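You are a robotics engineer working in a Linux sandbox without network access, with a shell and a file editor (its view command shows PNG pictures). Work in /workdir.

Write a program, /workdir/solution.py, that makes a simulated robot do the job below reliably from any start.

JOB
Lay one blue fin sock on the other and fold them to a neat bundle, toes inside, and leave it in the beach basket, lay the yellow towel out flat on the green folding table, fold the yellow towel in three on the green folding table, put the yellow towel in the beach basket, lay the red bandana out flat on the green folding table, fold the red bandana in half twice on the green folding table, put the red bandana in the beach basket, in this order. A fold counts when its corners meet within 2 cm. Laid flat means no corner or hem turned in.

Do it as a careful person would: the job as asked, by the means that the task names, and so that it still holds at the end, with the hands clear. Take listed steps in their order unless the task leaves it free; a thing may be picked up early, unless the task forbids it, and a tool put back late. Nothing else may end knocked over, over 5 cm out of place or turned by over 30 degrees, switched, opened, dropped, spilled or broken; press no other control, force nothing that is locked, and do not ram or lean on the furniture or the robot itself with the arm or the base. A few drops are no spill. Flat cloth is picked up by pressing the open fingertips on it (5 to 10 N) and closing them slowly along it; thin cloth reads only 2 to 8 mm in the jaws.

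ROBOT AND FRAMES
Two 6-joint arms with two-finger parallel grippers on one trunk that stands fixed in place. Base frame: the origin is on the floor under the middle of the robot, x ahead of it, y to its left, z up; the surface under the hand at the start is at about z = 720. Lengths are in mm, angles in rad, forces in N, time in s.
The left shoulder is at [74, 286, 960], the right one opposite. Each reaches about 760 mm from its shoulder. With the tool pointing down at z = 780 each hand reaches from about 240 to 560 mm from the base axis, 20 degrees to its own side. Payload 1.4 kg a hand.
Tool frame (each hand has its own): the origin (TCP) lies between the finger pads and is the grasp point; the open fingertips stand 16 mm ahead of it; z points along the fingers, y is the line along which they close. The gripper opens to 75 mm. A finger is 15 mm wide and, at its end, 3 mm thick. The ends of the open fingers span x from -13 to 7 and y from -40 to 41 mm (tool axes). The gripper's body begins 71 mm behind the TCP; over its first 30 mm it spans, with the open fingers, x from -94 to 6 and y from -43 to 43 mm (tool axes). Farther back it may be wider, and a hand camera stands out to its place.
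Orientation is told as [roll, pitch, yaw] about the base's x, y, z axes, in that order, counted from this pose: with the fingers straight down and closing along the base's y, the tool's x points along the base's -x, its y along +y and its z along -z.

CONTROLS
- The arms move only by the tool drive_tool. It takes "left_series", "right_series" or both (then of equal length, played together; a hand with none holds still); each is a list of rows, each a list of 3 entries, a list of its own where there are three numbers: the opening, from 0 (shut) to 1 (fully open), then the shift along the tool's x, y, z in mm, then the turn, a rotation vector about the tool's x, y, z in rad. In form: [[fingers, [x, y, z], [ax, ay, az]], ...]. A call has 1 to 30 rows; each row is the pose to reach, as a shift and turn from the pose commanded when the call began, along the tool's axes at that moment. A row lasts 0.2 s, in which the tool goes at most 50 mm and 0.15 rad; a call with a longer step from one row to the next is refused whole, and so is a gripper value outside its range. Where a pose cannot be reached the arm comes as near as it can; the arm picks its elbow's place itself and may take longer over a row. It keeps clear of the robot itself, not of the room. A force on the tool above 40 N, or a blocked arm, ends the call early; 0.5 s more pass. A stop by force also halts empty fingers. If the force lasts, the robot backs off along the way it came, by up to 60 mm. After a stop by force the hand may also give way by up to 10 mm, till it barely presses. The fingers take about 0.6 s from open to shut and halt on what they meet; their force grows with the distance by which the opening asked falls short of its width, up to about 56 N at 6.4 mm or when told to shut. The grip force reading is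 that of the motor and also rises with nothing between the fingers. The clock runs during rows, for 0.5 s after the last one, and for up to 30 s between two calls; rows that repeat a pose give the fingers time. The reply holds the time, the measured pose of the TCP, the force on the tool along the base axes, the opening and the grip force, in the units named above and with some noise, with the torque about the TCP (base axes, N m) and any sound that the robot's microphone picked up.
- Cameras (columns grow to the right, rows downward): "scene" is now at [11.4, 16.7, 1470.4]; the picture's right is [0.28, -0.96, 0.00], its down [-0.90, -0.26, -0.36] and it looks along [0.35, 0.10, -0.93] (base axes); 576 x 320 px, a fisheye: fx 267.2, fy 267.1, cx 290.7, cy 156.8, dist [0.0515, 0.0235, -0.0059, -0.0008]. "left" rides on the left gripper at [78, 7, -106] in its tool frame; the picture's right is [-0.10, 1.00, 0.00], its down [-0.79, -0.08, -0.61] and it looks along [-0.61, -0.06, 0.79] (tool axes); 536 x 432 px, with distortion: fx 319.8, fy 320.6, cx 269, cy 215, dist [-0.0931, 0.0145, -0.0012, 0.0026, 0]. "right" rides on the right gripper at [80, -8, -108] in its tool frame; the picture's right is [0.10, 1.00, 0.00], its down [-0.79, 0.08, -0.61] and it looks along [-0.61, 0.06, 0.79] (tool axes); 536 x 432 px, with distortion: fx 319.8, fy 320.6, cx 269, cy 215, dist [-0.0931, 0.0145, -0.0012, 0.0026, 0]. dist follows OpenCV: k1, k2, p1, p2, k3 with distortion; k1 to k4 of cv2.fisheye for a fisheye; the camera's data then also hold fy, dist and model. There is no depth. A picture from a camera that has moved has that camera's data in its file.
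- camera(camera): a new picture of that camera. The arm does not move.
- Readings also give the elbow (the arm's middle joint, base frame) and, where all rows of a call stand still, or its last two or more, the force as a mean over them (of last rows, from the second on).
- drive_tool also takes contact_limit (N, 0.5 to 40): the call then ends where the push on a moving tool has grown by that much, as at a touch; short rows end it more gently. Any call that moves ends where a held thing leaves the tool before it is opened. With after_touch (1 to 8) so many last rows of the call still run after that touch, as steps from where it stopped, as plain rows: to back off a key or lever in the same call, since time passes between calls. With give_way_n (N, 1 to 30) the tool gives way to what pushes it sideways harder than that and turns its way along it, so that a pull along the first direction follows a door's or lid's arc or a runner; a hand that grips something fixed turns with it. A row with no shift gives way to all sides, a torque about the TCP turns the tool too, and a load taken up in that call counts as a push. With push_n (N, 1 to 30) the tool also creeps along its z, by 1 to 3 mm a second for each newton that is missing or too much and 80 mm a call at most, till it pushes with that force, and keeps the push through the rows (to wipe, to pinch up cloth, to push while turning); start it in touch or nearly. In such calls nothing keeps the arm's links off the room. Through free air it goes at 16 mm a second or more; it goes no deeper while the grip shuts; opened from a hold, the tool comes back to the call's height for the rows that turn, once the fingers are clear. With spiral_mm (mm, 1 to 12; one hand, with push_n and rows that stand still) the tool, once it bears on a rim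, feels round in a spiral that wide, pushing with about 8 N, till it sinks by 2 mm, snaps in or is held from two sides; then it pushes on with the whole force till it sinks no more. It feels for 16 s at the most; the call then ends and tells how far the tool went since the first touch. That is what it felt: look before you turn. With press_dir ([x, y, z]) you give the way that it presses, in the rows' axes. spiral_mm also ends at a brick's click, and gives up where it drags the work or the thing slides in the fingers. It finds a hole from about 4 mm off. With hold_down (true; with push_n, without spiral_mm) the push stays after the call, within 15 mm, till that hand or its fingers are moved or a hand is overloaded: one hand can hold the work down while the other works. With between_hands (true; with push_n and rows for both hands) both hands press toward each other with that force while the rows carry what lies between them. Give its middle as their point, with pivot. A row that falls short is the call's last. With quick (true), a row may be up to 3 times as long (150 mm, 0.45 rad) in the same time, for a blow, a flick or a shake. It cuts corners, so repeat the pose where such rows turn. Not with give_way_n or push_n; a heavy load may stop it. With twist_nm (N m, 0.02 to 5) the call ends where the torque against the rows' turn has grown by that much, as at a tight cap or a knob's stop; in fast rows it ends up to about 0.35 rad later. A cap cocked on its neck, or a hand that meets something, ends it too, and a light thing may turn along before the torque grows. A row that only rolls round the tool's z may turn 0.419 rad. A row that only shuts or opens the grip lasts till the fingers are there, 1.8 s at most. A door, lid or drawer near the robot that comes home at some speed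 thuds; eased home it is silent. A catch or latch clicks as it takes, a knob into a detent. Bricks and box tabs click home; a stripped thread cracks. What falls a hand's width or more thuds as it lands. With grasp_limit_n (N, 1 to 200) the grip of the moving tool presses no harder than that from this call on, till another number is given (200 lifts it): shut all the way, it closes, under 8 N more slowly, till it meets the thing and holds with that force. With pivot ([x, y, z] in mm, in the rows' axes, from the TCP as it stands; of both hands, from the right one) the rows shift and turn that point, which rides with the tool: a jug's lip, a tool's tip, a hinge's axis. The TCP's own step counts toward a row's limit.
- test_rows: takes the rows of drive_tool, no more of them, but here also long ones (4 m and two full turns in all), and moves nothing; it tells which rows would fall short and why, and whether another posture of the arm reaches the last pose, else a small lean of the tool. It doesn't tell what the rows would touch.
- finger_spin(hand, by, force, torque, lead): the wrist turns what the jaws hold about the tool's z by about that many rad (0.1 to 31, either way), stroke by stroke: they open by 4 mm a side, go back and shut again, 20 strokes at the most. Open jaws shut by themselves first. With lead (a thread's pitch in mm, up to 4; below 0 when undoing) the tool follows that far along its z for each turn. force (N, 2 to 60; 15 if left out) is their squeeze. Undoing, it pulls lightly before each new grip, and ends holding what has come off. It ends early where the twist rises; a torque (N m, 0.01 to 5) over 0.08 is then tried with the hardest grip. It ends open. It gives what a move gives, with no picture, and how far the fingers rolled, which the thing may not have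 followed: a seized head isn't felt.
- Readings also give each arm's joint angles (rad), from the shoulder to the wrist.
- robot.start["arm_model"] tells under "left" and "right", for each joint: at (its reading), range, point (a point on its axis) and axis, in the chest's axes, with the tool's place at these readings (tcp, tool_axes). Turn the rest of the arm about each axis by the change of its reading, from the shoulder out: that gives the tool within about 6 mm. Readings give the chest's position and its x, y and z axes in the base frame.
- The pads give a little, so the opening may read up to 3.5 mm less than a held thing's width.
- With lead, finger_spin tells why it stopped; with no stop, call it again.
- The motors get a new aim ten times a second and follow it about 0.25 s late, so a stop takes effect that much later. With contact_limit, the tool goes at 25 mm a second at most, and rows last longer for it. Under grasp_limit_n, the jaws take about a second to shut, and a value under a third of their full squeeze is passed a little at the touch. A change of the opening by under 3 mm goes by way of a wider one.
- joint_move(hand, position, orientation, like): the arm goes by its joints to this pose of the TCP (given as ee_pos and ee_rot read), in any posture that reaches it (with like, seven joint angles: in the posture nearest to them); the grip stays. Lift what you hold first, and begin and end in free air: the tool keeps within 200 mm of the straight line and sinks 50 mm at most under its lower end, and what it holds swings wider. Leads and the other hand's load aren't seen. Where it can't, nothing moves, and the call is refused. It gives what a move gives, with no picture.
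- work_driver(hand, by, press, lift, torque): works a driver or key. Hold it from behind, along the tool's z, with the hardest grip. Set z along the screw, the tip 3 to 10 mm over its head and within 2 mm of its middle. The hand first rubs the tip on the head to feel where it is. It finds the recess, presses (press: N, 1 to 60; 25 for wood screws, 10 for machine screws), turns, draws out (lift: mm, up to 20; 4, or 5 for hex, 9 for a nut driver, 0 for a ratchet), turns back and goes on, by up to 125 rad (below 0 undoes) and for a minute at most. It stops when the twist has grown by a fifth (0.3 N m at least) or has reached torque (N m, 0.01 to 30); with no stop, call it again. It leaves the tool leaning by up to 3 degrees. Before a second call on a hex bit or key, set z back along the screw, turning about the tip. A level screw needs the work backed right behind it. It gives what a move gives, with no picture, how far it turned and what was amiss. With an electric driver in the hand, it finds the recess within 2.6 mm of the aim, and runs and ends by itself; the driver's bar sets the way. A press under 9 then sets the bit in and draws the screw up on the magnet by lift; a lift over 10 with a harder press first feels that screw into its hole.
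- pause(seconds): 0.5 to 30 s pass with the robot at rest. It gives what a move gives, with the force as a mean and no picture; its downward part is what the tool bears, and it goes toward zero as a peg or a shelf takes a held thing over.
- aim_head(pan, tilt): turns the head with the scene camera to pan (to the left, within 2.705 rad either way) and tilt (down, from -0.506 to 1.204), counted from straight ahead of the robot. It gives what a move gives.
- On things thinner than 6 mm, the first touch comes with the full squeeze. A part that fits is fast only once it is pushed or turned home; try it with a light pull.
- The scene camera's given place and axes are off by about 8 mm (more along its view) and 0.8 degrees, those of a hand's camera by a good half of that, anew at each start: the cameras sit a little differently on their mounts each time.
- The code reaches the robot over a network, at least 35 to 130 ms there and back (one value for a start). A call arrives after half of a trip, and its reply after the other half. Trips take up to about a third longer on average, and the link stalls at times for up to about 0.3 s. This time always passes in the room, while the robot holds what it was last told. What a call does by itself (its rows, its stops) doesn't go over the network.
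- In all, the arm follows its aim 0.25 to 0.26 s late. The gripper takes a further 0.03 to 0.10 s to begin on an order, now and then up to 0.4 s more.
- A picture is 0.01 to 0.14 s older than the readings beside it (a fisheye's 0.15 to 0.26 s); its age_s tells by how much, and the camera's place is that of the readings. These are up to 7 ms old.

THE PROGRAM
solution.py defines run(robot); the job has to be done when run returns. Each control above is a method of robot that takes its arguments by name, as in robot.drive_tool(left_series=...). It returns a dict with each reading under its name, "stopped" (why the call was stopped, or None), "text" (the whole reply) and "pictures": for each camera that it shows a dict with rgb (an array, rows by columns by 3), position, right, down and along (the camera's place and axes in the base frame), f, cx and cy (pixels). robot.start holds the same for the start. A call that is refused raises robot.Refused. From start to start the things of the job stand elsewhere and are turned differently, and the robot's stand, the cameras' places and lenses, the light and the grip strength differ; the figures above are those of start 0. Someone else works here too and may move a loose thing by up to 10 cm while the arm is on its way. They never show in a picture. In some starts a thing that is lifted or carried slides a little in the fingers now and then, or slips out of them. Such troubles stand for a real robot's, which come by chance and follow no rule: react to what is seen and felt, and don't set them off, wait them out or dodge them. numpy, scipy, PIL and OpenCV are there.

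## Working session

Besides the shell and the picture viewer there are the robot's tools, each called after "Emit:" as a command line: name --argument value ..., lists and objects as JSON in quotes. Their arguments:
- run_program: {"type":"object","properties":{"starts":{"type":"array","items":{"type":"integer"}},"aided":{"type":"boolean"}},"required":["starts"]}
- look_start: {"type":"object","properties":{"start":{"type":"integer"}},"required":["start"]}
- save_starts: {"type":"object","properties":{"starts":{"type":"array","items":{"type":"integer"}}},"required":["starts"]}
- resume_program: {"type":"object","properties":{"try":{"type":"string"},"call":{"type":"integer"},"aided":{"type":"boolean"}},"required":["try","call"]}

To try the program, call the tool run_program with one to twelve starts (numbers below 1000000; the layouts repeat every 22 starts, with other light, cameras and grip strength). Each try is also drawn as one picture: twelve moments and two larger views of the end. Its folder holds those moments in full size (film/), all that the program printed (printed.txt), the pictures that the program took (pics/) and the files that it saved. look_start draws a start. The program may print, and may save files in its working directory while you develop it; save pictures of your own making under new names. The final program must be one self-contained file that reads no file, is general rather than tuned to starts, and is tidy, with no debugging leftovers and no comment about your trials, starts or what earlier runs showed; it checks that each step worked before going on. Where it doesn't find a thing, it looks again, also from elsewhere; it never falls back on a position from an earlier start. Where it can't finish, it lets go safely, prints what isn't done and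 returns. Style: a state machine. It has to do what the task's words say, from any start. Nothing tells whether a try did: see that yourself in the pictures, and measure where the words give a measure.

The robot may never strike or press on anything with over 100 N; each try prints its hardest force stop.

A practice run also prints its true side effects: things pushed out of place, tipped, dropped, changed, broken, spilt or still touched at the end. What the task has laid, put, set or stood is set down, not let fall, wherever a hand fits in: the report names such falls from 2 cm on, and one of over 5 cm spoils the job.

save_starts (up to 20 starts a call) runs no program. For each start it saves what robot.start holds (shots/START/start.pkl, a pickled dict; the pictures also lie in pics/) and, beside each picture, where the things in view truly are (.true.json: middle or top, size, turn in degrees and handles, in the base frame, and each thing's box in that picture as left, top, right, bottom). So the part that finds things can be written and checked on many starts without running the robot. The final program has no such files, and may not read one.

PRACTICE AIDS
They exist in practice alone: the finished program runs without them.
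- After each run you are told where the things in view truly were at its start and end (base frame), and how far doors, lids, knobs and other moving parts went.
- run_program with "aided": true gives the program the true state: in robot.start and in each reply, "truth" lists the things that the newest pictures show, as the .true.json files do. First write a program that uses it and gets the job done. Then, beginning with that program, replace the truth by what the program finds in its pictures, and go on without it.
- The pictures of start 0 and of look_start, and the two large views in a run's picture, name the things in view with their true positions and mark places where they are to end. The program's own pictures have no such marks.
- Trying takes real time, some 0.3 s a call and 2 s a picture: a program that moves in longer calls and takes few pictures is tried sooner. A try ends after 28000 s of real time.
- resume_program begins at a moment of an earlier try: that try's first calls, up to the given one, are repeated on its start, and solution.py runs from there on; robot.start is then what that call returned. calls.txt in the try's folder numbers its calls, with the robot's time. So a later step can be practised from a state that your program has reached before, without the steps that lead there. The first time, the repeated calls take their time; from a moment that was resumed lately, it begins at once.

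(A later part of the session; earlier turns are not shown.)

View /workdir/tmp/a.png

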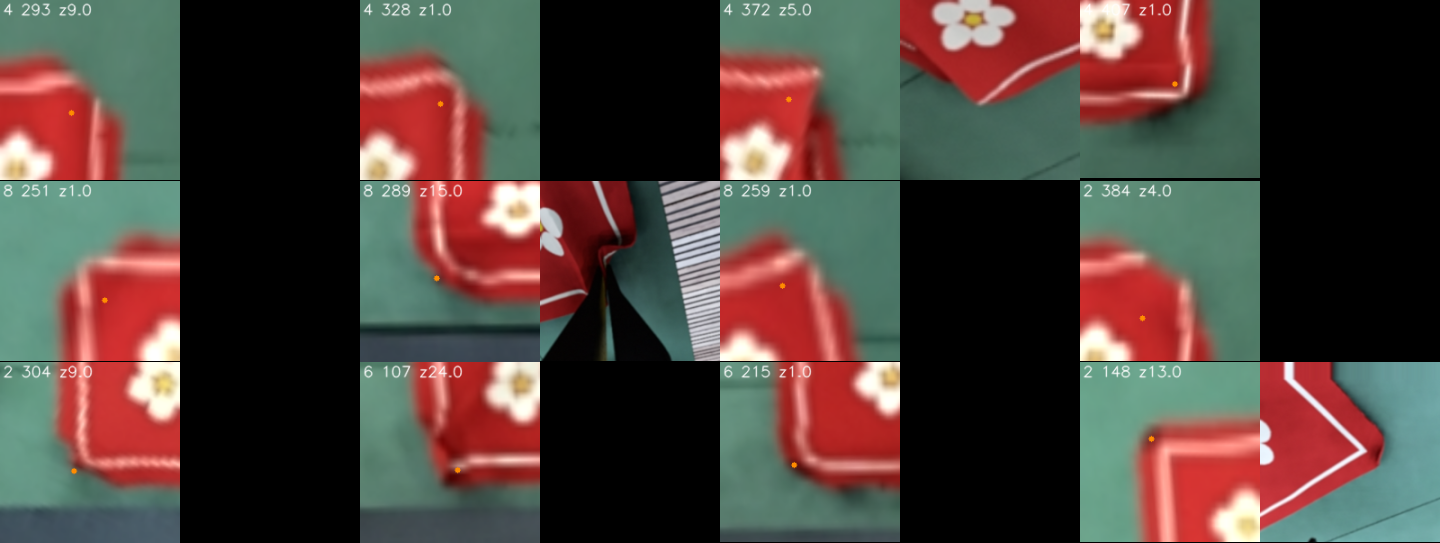

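```bash
cd /workdir && wc -l src/*.py dev/*.py && cat src/a_geometry.py src/b_vision.py
```

```text
   238 src/a_geometry.py
   246 src/b_vision.py
   233 src/c_rig.py
    98 src/d_calib.py
   194 src/e_plan.py
   257 src/f_bench.py
   100 src/g_cloth.py
    65 src/h_socks.py
   333 src/i_spread.py
    83 src/j_socks.py
    79 src/k_fold.py
    10 dev/build.py
    46 dev/cam.py
    55 dev/common.py
    72 dev/core.py
    10 dev/crop.py
    73 dev/debug.py
     8 dev/ed.py
    65 dev/exp1.py
    85 dev/exp10.py
    89 dev/exp11.py
    12 dev/exp12.py
    15 dev/exp13.py
    21 dev/exp14.py
    14 dev/exp15.py
    15 dev/exp16.py
    18 dev/exp17.py
    17 dev/exp18.py
    15 dev/exp19.py
    49 dev/exp2.py
    18 dev/exp20.py
    17 dev/exp21.py
    34 dev/exp3.py
    28 dev/exp4.py
    22 dev/exp5.py
    24 dev/exp6.py
    45 dev/exp7.py
    53 dev/exp8.py
    62 dev/exp9.py
    36 dev/off.py
    34 dev/probe1.py
    47 dev/probe2.py
  1946 dev/prog.py
    12 dev/rows.py
    14 dev/seq.py
    13 dev/sheet.py
    10 dev/show.py
     4 dev/tips.py
  5034 total
import copy
import itertools
import math

import cv2
import numpy as np
from scipy import ndimage, optimize
from scipy.spatial import cKDTree
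from scipy.spatial.transform import Rotation
from debug import note, show, nearest, lowest, V, shots  # dbg

TABLE_Z = 720.0
SHOULDER_Z = 960.0
JAW = 75.0
HANDS = ("left", "right")
SIDE = {"left": 1.0, "right": -1.0}
OTHER = {"left": "right", "right": "left"}
ARM_BASE = {hand: np.array([60.0, 300.0 * SIDE[hand]]) for hand in HANDS}
UPPER_ARM, FOREARM, WRIST_LINK, ELBOW_CRANK = 264.0, 252.3, 74.0, 0.2403
WRIST_TO_TCP = np.array([44.1, 0.0, 166.4])
TCP_TO_TIP = np.array([4.0, 0.0, 16.0])
FINGERS_DOWN = np.diag([-1.0, 1.0, -1.0])
UP = np.array([0.0, 0.0, 1.0])
PLATE_FRONT = 152.0
MAX_TWIST = 1.85
JOINT_STIFFNESS = np.array([68e3, 68e3, 68e3, 16e3, 16e3, 16e3])

# A pose is an array: the fingertips' place, the tool's yaw, tilt and roll, and the jaws' gap.
X, Y, Z, YAW, TILT, ROLL, GAP = range(7)


class Setback(Exception):
    """A step did not work out; the state machine looks again and carries on from what it sees."""


# ---------------------------------------------------------------- geometry

def unit(v):
    v = np.asarray(v, float)
    return v / np.maximum(np.linalg.norm(v, axis=-1, keepdims=True), 1e-9)


def dist(a, b):
    return np.linalg.norm(np.asarray(a, float) - np.asarray(b, float), axis=-1)


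def heading(v):
    return math.atan2(v[1], v[0])


def direction(angle):
    return np.array([math.cos(angle), math.sin(angle)])


def perp(v):
    v = np.asarray(v, float)
    return np.stack([-v[..., 1], v[..., 0]], -1)


def turned(v, angle):
    return np.asarray(v, float) * math.cos(angle) + perp(v) * math.sin(angle)


def wrap(angle, period=2 * math.pi):
    return (angle + period / 2) % period - period / 2


def spin(rotvec):
    return cv2.Rodrigues(np.asarray(rotvec, float))[0]


# ---------------------------------------------------------------- arm model

def tool_axes(pose):
    """Axes of a tool whose fingers lean by the pose's tilt toward its yaw, and by its roll to the left of that."""
    return spin(pose[YAW] * UP) @ spin([pose[ROLL], -pose[TILT], 0.0]) @ FINGERS_DOWN


def tool_angles(axes):
    """The yaw, tilt and roll that give these axes."""
    lean = unit(axes[:2, 2]) * math.acos(np.clip(-axes[2, 2], -1, 1))
    yaw = heading((spin([*perp(lean), 0.0]) @ axes @ FINGERS_DOWN)[:, 0])
    return (yaw, *turned(lean, -yaw))


def solve_arm(hand, pose):
    """Joint angles (signed as on the right arm) for a pose, and the reach to spare in mm."""
    axes = tool_axes(pose)
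    x, y, z = axes.T
    wrist = pose[:3] - axes @ (WRIST_TO_TCP + TCP_TO_TIP)
    q1 = heading(wrist[:2] - ARM_BASE[hand])
    out = np.array([math.cos(q1), math.sin(q1), 0.0])
    pitch = math.atan2(z @ out, z[2]) % (2 * math.pi)
    q5 = math.asin(max(-1.0, min(1.0, z[1] * out[0] - z[0] * out[1])))
    hinge = out * math.cos(pitch) - UP * math.sin(pitch)
    q6 = math.atan2(-(hinge @ y), hinge @ x)
    r = math.hypot(*(wrist[:2] - ARM_BASE[hand])) - 20.0 - WRIST_LINK * math.sin(pitch)
    h = wrist[2] - SHOULDER_Z - WRIST_LINK * math.cos(pitch)
    span = math.hypot(r, h)
    cosine = (span**2 - UPPER_ARM**2 - FOREARM**2) / (2 * UPPER_ARM * FOREARM)
    bend = math.acos(max(-1.0, min(1.0, cosine)))
    q2 = math.atan2(r, h) - math.atan2(FOREARM * math.sin(bend), UPPER_ARM + FOREARM * math.cos(bend))
    q3 = bend + ELBOW_CRANK
    return np.array([q1, q2, q3, pitch - q2 - q3, q5, q6]), UPPER_ARM + FOREARM - span


def arm_frames(hand, q):
    """The chain shoulder, elbow, wrist pitch joint, wrist, TCP, and the tool's axes."""
    out = np.array([math.cos(q[0]), math.sin(q[0]), 0.0])
    across = np.array([-out[1], out[0], 0.0])

    def link(angle):
        return out * math.sin(angle) + UP * math.cos(angle)

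    pitch = q[1] + q[2] + q[3]
    shoulder = np.array([*ARM_BASE[hand], SHOULDER_Z]) + 20.0 * out
    elbow = shoulder + UPPER_ARM * link(q[1])
    knuckle = elbow + FOREARM * link(q[1] + q[2] - ELBOW_CRANK)
    wrist = knuckle + WRIST_LINK * link(pitch)
    hinge = link(pitch + math.pi / 2)
    z = link(pitch) * math.cos(q[4]) + across * math.sin(q[4])
    side = across * math.cos(q[4]) - link(pitch) * math.sin(q[4])
    x = hinge * math.cos(q[5]) + side * math.sin(q[5])
    y = side * math.cos(q[5]) - hinge * math.sin(q[5])
    axes = np.array([x, y, z]).T
    return np.array([shoulder, elbow, knuckle, wrist, wrist + axes @ WRIST_TO_TCP]), axes


# Balls (x, y, z, radius) in the tool frame that cover the fingers, the gripper and its camera.
TOOL_BALLS = np.array([[-8, 0, -20, 14], [-25, 0, -50, 28], [-82, 36, -88, 32], [-82, -36, -88, 32], [-20, 38, -80, 29],
                       [-20, -38, -80, 29], [-44, 0, -130, 34], [25, 0, -115, 14], [85, 0, -112, 26]], float)


def arm_balls(hand, q):
    """Balls (x, y, z, radius) that cover the arm; those of the tool come first."""
    chain, axes = arm_frames(hand, q)
    tool = np.column_stack([chain[4] + TOOL_BALLS[:, :3] @ axes.T, TOOL_BALLS[:, 3]])
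    links = np.vstack([chain[3], np.linspace(chain[2], chain[1], 7), np.linspace(chain[1], chain[0], 7)[1:]])
    return np.vstack([tool, np.column_stack([links, [54, 74] + [66] * 5 + [72] * 7])])


def plate_gap(hand, q):
    """How far the hand and wrist keep from the plate that carries the arms."""
    balls = arm_balls(hand, q)[1:len(TOOL_BALLS) + 2]
    plate = np.clip(balls[:, :3], [-100, -410, 0], [PLATE_FRONT, 410, 895])
    return (dist(balls[:, :3], plate) - np.minimum(balls[:, 3], 46)).min()


def within_reach(hand, pose, spare=12.0):
    """Whether the arm takes this pose clear of its joint stops, its own plate and the table."""
    q, left_over = solve_arm(hand, pose)
    if left_over < spare or not (abs(q[0]) < 2.3 and -1.2 < q[1] < 1.95 and q[2] < 2.92
                                 and abs(q[3]) < 1.42 and abs(q[4]) < 1.3 and abs(q[5]) < 1.95):
        return False
    balls = arm_balls(hand, q)[2:len(TOOL_BALLS)]
    return bool(plate_gap(hand, q) > 13 and (balls[:, 2] - balls[:, 3] > TABLE_Z + 8).all())


def balls_gap(a, b):
    """The least distance between two sets of balls, or between each two of two rows of such sets."""
    a, b = a[..., :, None, :], b[..., None, :, :]
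    return (dist(a[..., :3], b[..., :3]) - a[..., 3] - b[..., 3]).min((-1, -2))


def pose_balls(hand, pose):
    return arm_balls(hand, solve_arm(hand, pose)[0])


def arms_gap(poses):
    """The distance between the two arms at these poses."""
    return balls_gap(*(pose_balls(hand, poses[hand]) for hand in HANDS))


def outward(hand, xy):
    """The heading from the arm's base to a point."""
    return heading(np.asarray(xy[:2], float) - ARM_BASE[hand])


def stance(hand, xy, height, yaw=None, tilt=0.0, gap=0.0, max_tilt=2.1, min_tilt=-0.4, spare=16.0):
    """The pose at this height over the table that leans most nearly by tilt; None if there is none."""
    yaw = outward(hand, xy) if yaw is None else yaw
    leans = tilt + 0.1 * np.array(sorted(range(-12, 22), key=abs))
    for lean in leans[(leans <= max(max_tilt, tilt)) & (leans >= min(min_tilt, tilt))]:
        pose = np.array([xy[0], xy[1], TABLE_Z + height, yaw, lean, 0.0, gap])
        if within_reach(hand, pose, spare):
            return pose
    return None


def leaned(hand, pose, lean):
    """The pose with the fingers leaning further away from the arm's base."""
    pose = np.array(pose, float)
    pose[TILT:GAP] += lean * direction(outward(hand, pose) - pose[YAW])
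    return pose


LEANS = 0.08 * np.array(sorted(range(-6, 28), key=abs))


def poise(hand, xy, height, yaw=None, lean=(0.0, 0.0), spare=16.0):
    """A pose for carrying, as near to this yaw and lean (base axes) as the arm allows; None if there is none."""
    bearing = outward(hand, xy)
    twist = 0.0 if yaw is None else np.clip(yaw - bearing, -MAX_TWIST, MAX_TWIST)
    for yaw in bearing + np.linspace(twist, 0.0, 1 + int(abs(twist) / 0.2)):
        pose = np.array([xy[0], xy[1], TABLE_Z + height, yaw, *turned(lean, -yaw), 0.0])
        for more in LEANS:
            if within_reach(hand, leaned(hand, pose, more), spare):
                return leaned(hand, pose, more)
    return None


def pressing(hand, pose, force):
    """The pose to command so that the soft joints press the fingertips straight down where they stand in this one."""
    def tip_frame(q):
        chain, axes = arm_frames(hand, q)
        return chain[4] + axes @ TCP_TO_TIP, axes

    q = solve_arm(hand, pose)[0]
    levers = np.array([tip_frame(q + 1e-4 * step)[0][2] - tip_frame(q)[0][2] for step in np.eye(6)]) / 1e-4
    tip, axes = tip_frame(q - force * levers / JOINT_STIFFNESS)
    yaw, tilt, roll = tool_angles(axes)
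    return np.array([*tip, pose[YAW] + wrap(yaw - pose[YAW]), tilt, roll, pose[GAP]])


def lean_of(pose):
    return turned(pose[TILT:GAP], pose[YAW])


def altered(pose, xy=None, height=None, gap=None, rise=0.0):
    pose = np.array(pose, float)
    if xy is not None:
        pose[:2] = xy
    if height is not None:
        pose[Z] = TABLE_Z + height
    if gap is not None:
        pose[GAP] = gap
    pose[Z] += rise
    return pose
# ---------------------------------------------------------------- pictures

TABLE_COLOUR = np.array([0.68, 1.0, 0.85], np.float32)


def disc(radius):
    size = 2 * max(1, int(round(radius))) + 1
    return cv2.getStructuringElement(cv2.MORPH_ELLIPSE, (size, size))


def grown(mask, radius):
    return cv2.dilate(mask.astype(np.uint8), disc(radius)) > 0


def shrunk(mask, radius):
    return cv2.erode(mask.astype(np.uint8), disc(radius)) > 0


def pieces(mask, least):
    """The connected parts of a mask with at least so many pixels, largest first."""
    count, labels, stats, _ = cv2.connectedComponentsWithStats(mask.astype(np.uint8))
    order = sorted(range(1, count), key=lambda i: -stats[i, cv2.CC_STAT_AREA])
    return [labels == i for i in order if stats[i, cv2.CC_STAT_AREA] >= least]


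def coloured(image, name):
    """Which pixels have this colour, in an image scaled so that the table shows as TABLE_COLOUR."""
    r, g, b = image[..., 0], image[..., 1], image[..., 2]
    if name == "green":
        return (g > 1.14 * r) & (g < 2.3 * r + 0.05) & (b < 1.03 * g) & (b > 0.62 * g) & (g > 0.22)
    if name == "blue":
        return (b > 1.3 * g + 0.03) & (b > 1.8 * r + 0.05)
    if name == "yellow":
        return (r > 0.92 * g) & (r < 1.55 * g) & (b < 0.66 * g - 0.03) & (g > 0.25)
    if name == "red":
        return (r > 1.55 * g + 0.04) & (r > 1.6 * b + 0.04) & (b > 0.62 * g - 0.04)
    if name == "white":
        return (r > 0.9 * g) & (r > 0.9 * b) & (r > 0.85)
    if name == "tan":
        return (r > 1.0 * g) & (r < 1.8 * g) & (b < 0.75 * g) & (g > 0.1)
    return (image.max(-1) < 0.55) & (image.max(-1) - image.min(-1) < 0.09)


class View:
    """One picture with the model of the camera that took it."""

    def __init__(self, picture):
        self.rgb = np.ascontiguousarray(picture["rgb"], dtype=np.uint8)
        self.origin = np.array(picture["position"], float)
        self.axes = np.array([picture[k] for k in ("right", "down", "along")], float).T
        self.focal = np.array([picture["f"], picture.get("fy", picture["f"])], float)
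        self.centre = np.array([picture["cx"], picture["cy"]], float)
        self.fisheye = picture.get("model") == "fisheye"
        self.lens = np.array(picture.get("dist", np.zeros(5)), float)
        self.image = None
        self.hidden = np.zeros(self.rgb.shape[:2], bool)

    def balance(self, fallback):
        """Scales the colours by those of the table, and returns the table's colour."""
        rows, cols = np.mgrid[2:self.rgb.shape[0]:6, 2:self.rgb.shape[1]:6].reshape(2, -1)
        x, y = self.on_plane(np.column_stack([cols, rows]), TABLE_Z).T
        samples = self.rgb[rows, cols].astype(np.float32)
        r, g, b = samples.T
        table = ((g > 1.17 * r) & (g < 2.1 * r) & (b < 1.12 * g) & (b > 0.65 * g) & (g > 40)
                 & (x > 150) & (x < 850) & (abs(y) < 700))
        colour = np.median(samples[table], axis=0) if table.sum() > 120 else fallback
        self.image = self.rgb.astype(np.float32) * (TABLE_COLOUR / colour).astype(np.float32)
        return colour

    def remounted(self, mount):
        """This view with the camera shifted (mm) and turned (mrad) along its own axes."""
        view = copy.copy(self)
        view.origin = self.origin + self.axes @ mount[:3]
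        view.axes = self.axes @ spin(mount[3:] / 1000)
        return view

    def pixels(self, points):
        """Where points of the base frame show; far outside the picture if they do not."""
        local = (np.asarray(points, float) - self.origin) @ self.axes
        x, y, z = local[..., 0], local[..., 1], local[..., 2]
        k = self.lens
        if self.fisheye:
            r = np.maximum(np.hypot(x, y), 1e-9)
            t = np.arctan2(r, z)
            t2 = t * t
            scale = t * (1 + t2 * (k[0] + t2 * (k[1] + t2 * (k[2] + t2 * k[3])))) / r
            u, v, seen = x * scale, y * scale, t < 1.45
        else:
            depth = np.maximum(z, 1e-3)
            x, y = x / depth, y / depth
            r2 = np.minimum(x * x + y * y, 4.0)
            scale = 1 + r2 * (k[0] + r2 * (k[1] + r2 * k[4]))
            u = x * scale + 2 * k[2] * x * y + k[3] * (r2 + 2 * x * x)
            v = y * scale + k[2] * (r2 + 2 * y * y) + 2 * k[3] * x * y
            seen = r2 < 2.2
        return np.where(seen[..., None], np.stack([u, v], -1) * self.focal + self.centre, -1e4)

    def rays(self, pixels):
        pixels = np.asarray(pixels, float).reshape(-1, 1, 2)
        matrix = np.array([[self.focal[0], 0, self.centre[0]], [0, self.focal[1], self.centre[1]], [0, 0, 1]])
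        undistort = cv2.fisheye.undistortPoints if self.fisheye else cv2.undistortPoints
        flat = undistort(pixels, matrix, self.lens).reshape(-1, 2)
        return np.column_stack([flat, np.ones(len(flat))]) @ self.axes.T

    def on_plane(self, pixels, z):
        rays = self.rays(pixels)
        return self.origin[:2] + rays[:, :2] * ((z - self.origin[2]) / np.minimum(rays[:, 2:], -1e-3))


class Chart:
    """A view redrawn as seen from straight above: columns run along x, rows along y."""

    def __init__(self, view, low, high, step, height=3.0):
        self.low, self.step = np.array(low, float), step
        xs, ys = (np.arange(low[i], high[i], step) for i in range(2))
        self.grid = np.stack(np.meshgrid(xs, ys), -1)
        level = np.full(self.grid.shape[:2] + (1,), TABLE_Z + height)
        where = view.pixels(np.concatenate([self.grid, level], -1)).astype(np.float32)
        self.image = cv2.remap(view.image, where, None, cv2.INTER_LINEAR)
        self.seen = cv2.remap((~view.hidden).astype(np.float32), where, None, cv2.INTER_LINEAR) > 0.99

    def complete_with(self, other):
        fresh = other.seen & ~self.seen
        self.image[fresh] = other.image[fresh]
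        self.seen |= fresh

    def mask(self, colour):
        return coloured(self.image, colour) & self.seen

    def cells(self, xy):
        return (np.asarray(xy, float) - self.low) / self.step

    def at(self, layer, xy):
        """The values of a layer of this chart at points of the table."""
        cells = np.round(self.cells(xy)).astype(int)
        return layer[np.clip(cells[..., 1], 0, layer.shape[0] - 1), np.clip(cells[..., 0], 0, layer.shape[1] - 1)]

    def polygon(self, corners):
        layer = np.zeros(self.seen.shape, np.uint8)
        cv2.fillPoly(layer, [np.round(self.cells(corners)).astype(np.int32)], 1)
        return layer > 0

    def depth(self, mask):
        """How many mm each cell lies inside the mask."""
        return cv2.distanceTransform(mask.astype(np.uint8), cv2.DIST_L2, 5) * self.step

    def patches(self, colour, least, within=None):
        """The pieces of cloth of this colour, with their white pattern, from an area of least mm2 on."""
        allowed = self.seen if within is None else within
        mask = self.mask(colour) & allowed
        if colour != "blue":
            core = grown(shrunk(mask, 2 / self.step), 2 / self.step)
            mask = core | (self.mask("white") & allowed & grown(core, 26 / self.step))
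            bridged = shrunk(grown(mask, 9 / self.step), 9 / self.step)
            mask |= bridged & ~self.mask("green") & self.seen
        mask = grown(shrunk(mask, 2 / self.step), 2 / self.step)
        found = [ndimage.binary_fill_holes(part) for part in pieces(mask, least / self.step**2)]
        return [Patch(self, part) for part in found if (part & self.mask(colour)).sum() > 0.3 * part.sum()]


class Patch:
    """The outline of a thing on a chart: points counter-clockwise, 2 mm apart."""

    SPACING = 2.0

    def __init__(self, chart, mask):
        self.chart, self.mask = chart, mask
        self.area = mask.sum() * chart.step**2
        self.centre = chart.grid[mask].mean(0)
        contour = max(cv2.findContours(mask.astype(np.uint8), cv2.RETR_EXTERNAL, cv2.CHAIN_APPROX_NONE)[0], key=len)
        ring = contour[:, 0].astype(float)[::1 if cv2.contourArea(contour, True) > 0 else -1]
        ring = ndimage.gaussian_filter1d(chart.low + chart.step * ring, 1.0, axis=0, mode="wrap")
        ring = np.vstack([ring, ring[:1]])
        run = np.r_[0, np.cumsum(dist(ring[1:], ring[:-1]))]
        marks = np.linspace(0, run[-1], max(8, int(run[-1] / self.SPACING)), endpoint=False)
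        ring = np.column_stack([np.interp(marks, run, ring[:, i]) for i in range(2)])
        self.normals = -perp(unit(np.roll(ring, -2, 0) - np.roll(ring, 2, 0)))
        self.outline = ring + 0.5 * chart.step * self.normals
        self.real = chart.at(shrunk(chart.seen, 3 / chart.step + 1), self.outline)
        inner = (self.outline > chart.low + 4) & (self.outline < chart.grid[-1, -1] - 4)
        self.real &= inner.all(1)

    def farthest(self, way):
        return self.outline[np.argmax(self.outline @ way)]

    def corners(self, leg=34.0, widest=2.3):
        """The places where the outline comes to a point."""
        ring, count = self.outline, len(self.outline)
        k = int(leg / self.SPACING)
        before, after = unit(ring - np.roll(ring, k, 0)), unit(np.roll(ring, -k, 0) - ring)
        turn = np.arctan2((perp(before) * after).sum(1), (before * after).sum(1))
        peaks = (turn == ndimage.maximum_filter1d(turn, k, mode="wrap")) & (turn > math.pi - widest)
        peaks &= ndimage.minimum_filter1d(self.real, k, mode="wrap")
        return [Corner(*(ring[(i + way * np.arange(count // 2)) % count] for way in (1, -1)), k)
                for i in np.nonzero(peaks)[0] if count > 4 * k]


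class Corner:
    """A point of an outline, with the two straight edges that leave it."""

    def __init__(self, onward, backward, k):
        self.edges, self.lengths, anchors, self.crook = [], [], [], 0.0
        for side in (onward, backward):
            leg = side[3:k + 1]
            way = np.linalg.eigh(np.cov(leg.T))[1][:, 1]
            way = way * np.sign(way @ (leg[-1] - leg[0]))
            off = abs((side - leg.mean(0)) @ perp(way))
            strays = np.nonzero(off[k:] > 3 + 0.16 * np.arange(len(off) - k))[0]
            self.edges.append(way)
            self.lengths.append(Patch.SPACING * (k + strays[0] if len(strays) else len(side)))
            self.crook = max(self.crook, off[3:k + 1].max())
            anchors.append(leg.mean(0))
        self.angle = math.acos(np.clip(self.edges[0] @ self.edges[1], -1, 1))
        self.inward = unit(self.edges[0] + self.edges[1])
        normals = perp(self.edges)
        meet = np.linalg.lstsq(normals, (normals * anchors).sum(1), rcond=None)[0]
        self.blunt = float(dist(meet, onward[0]))
        self.point = meet if self.blunt < 7 else onward[0]

    def squareness(self):
        """How much this looks like one of the cloth's own corners lying free, from 0 to 1."""
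        flaws = (self.angle - math.pi / 2) / 0.3, self.crook / 2.5, self.blunt / 9
        return math.exp(-0.5 * sum(flaw**2 for flaw in flaws))


class Rect:
    """A rectangle on the table: its middle, the heading of its first side, and its two sizes."""

    def __init__(self, centre, angle, size):
        self.centre, self.angle, self.size = np.array(centre, float), angle, np.array(size, float)
        self.axes = np.array([direction(angle), perp(direction(angle))])

    @classmethod
    def around(cls, points):
        """The smallest rectangle round the points, its first side the one nearer to the x axis."""
        centre, size, degrees = cv2.minAreaRect(np.asarray(points, np.float32))
        quarter = round(degrees / 90)
        return cls(centre, math.radians(degrees - 90 * quarter), size[::-1] if quarter % 2 else size)

    def corners(self, margin=0.0):
        signs = np.array([[-1, -1], [1, -1], [1, 1], [-1, 1]])
        return self.centre + (signs * (self.size / 2 + margin)) @ self.axes

    def inside(self, xy):
        """How far points lie inside; negative outside."""
        return (self.size / 2 - abs((np.asarray(xy, float) - self.centre) @ self.axes.T)).min(-1)
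```

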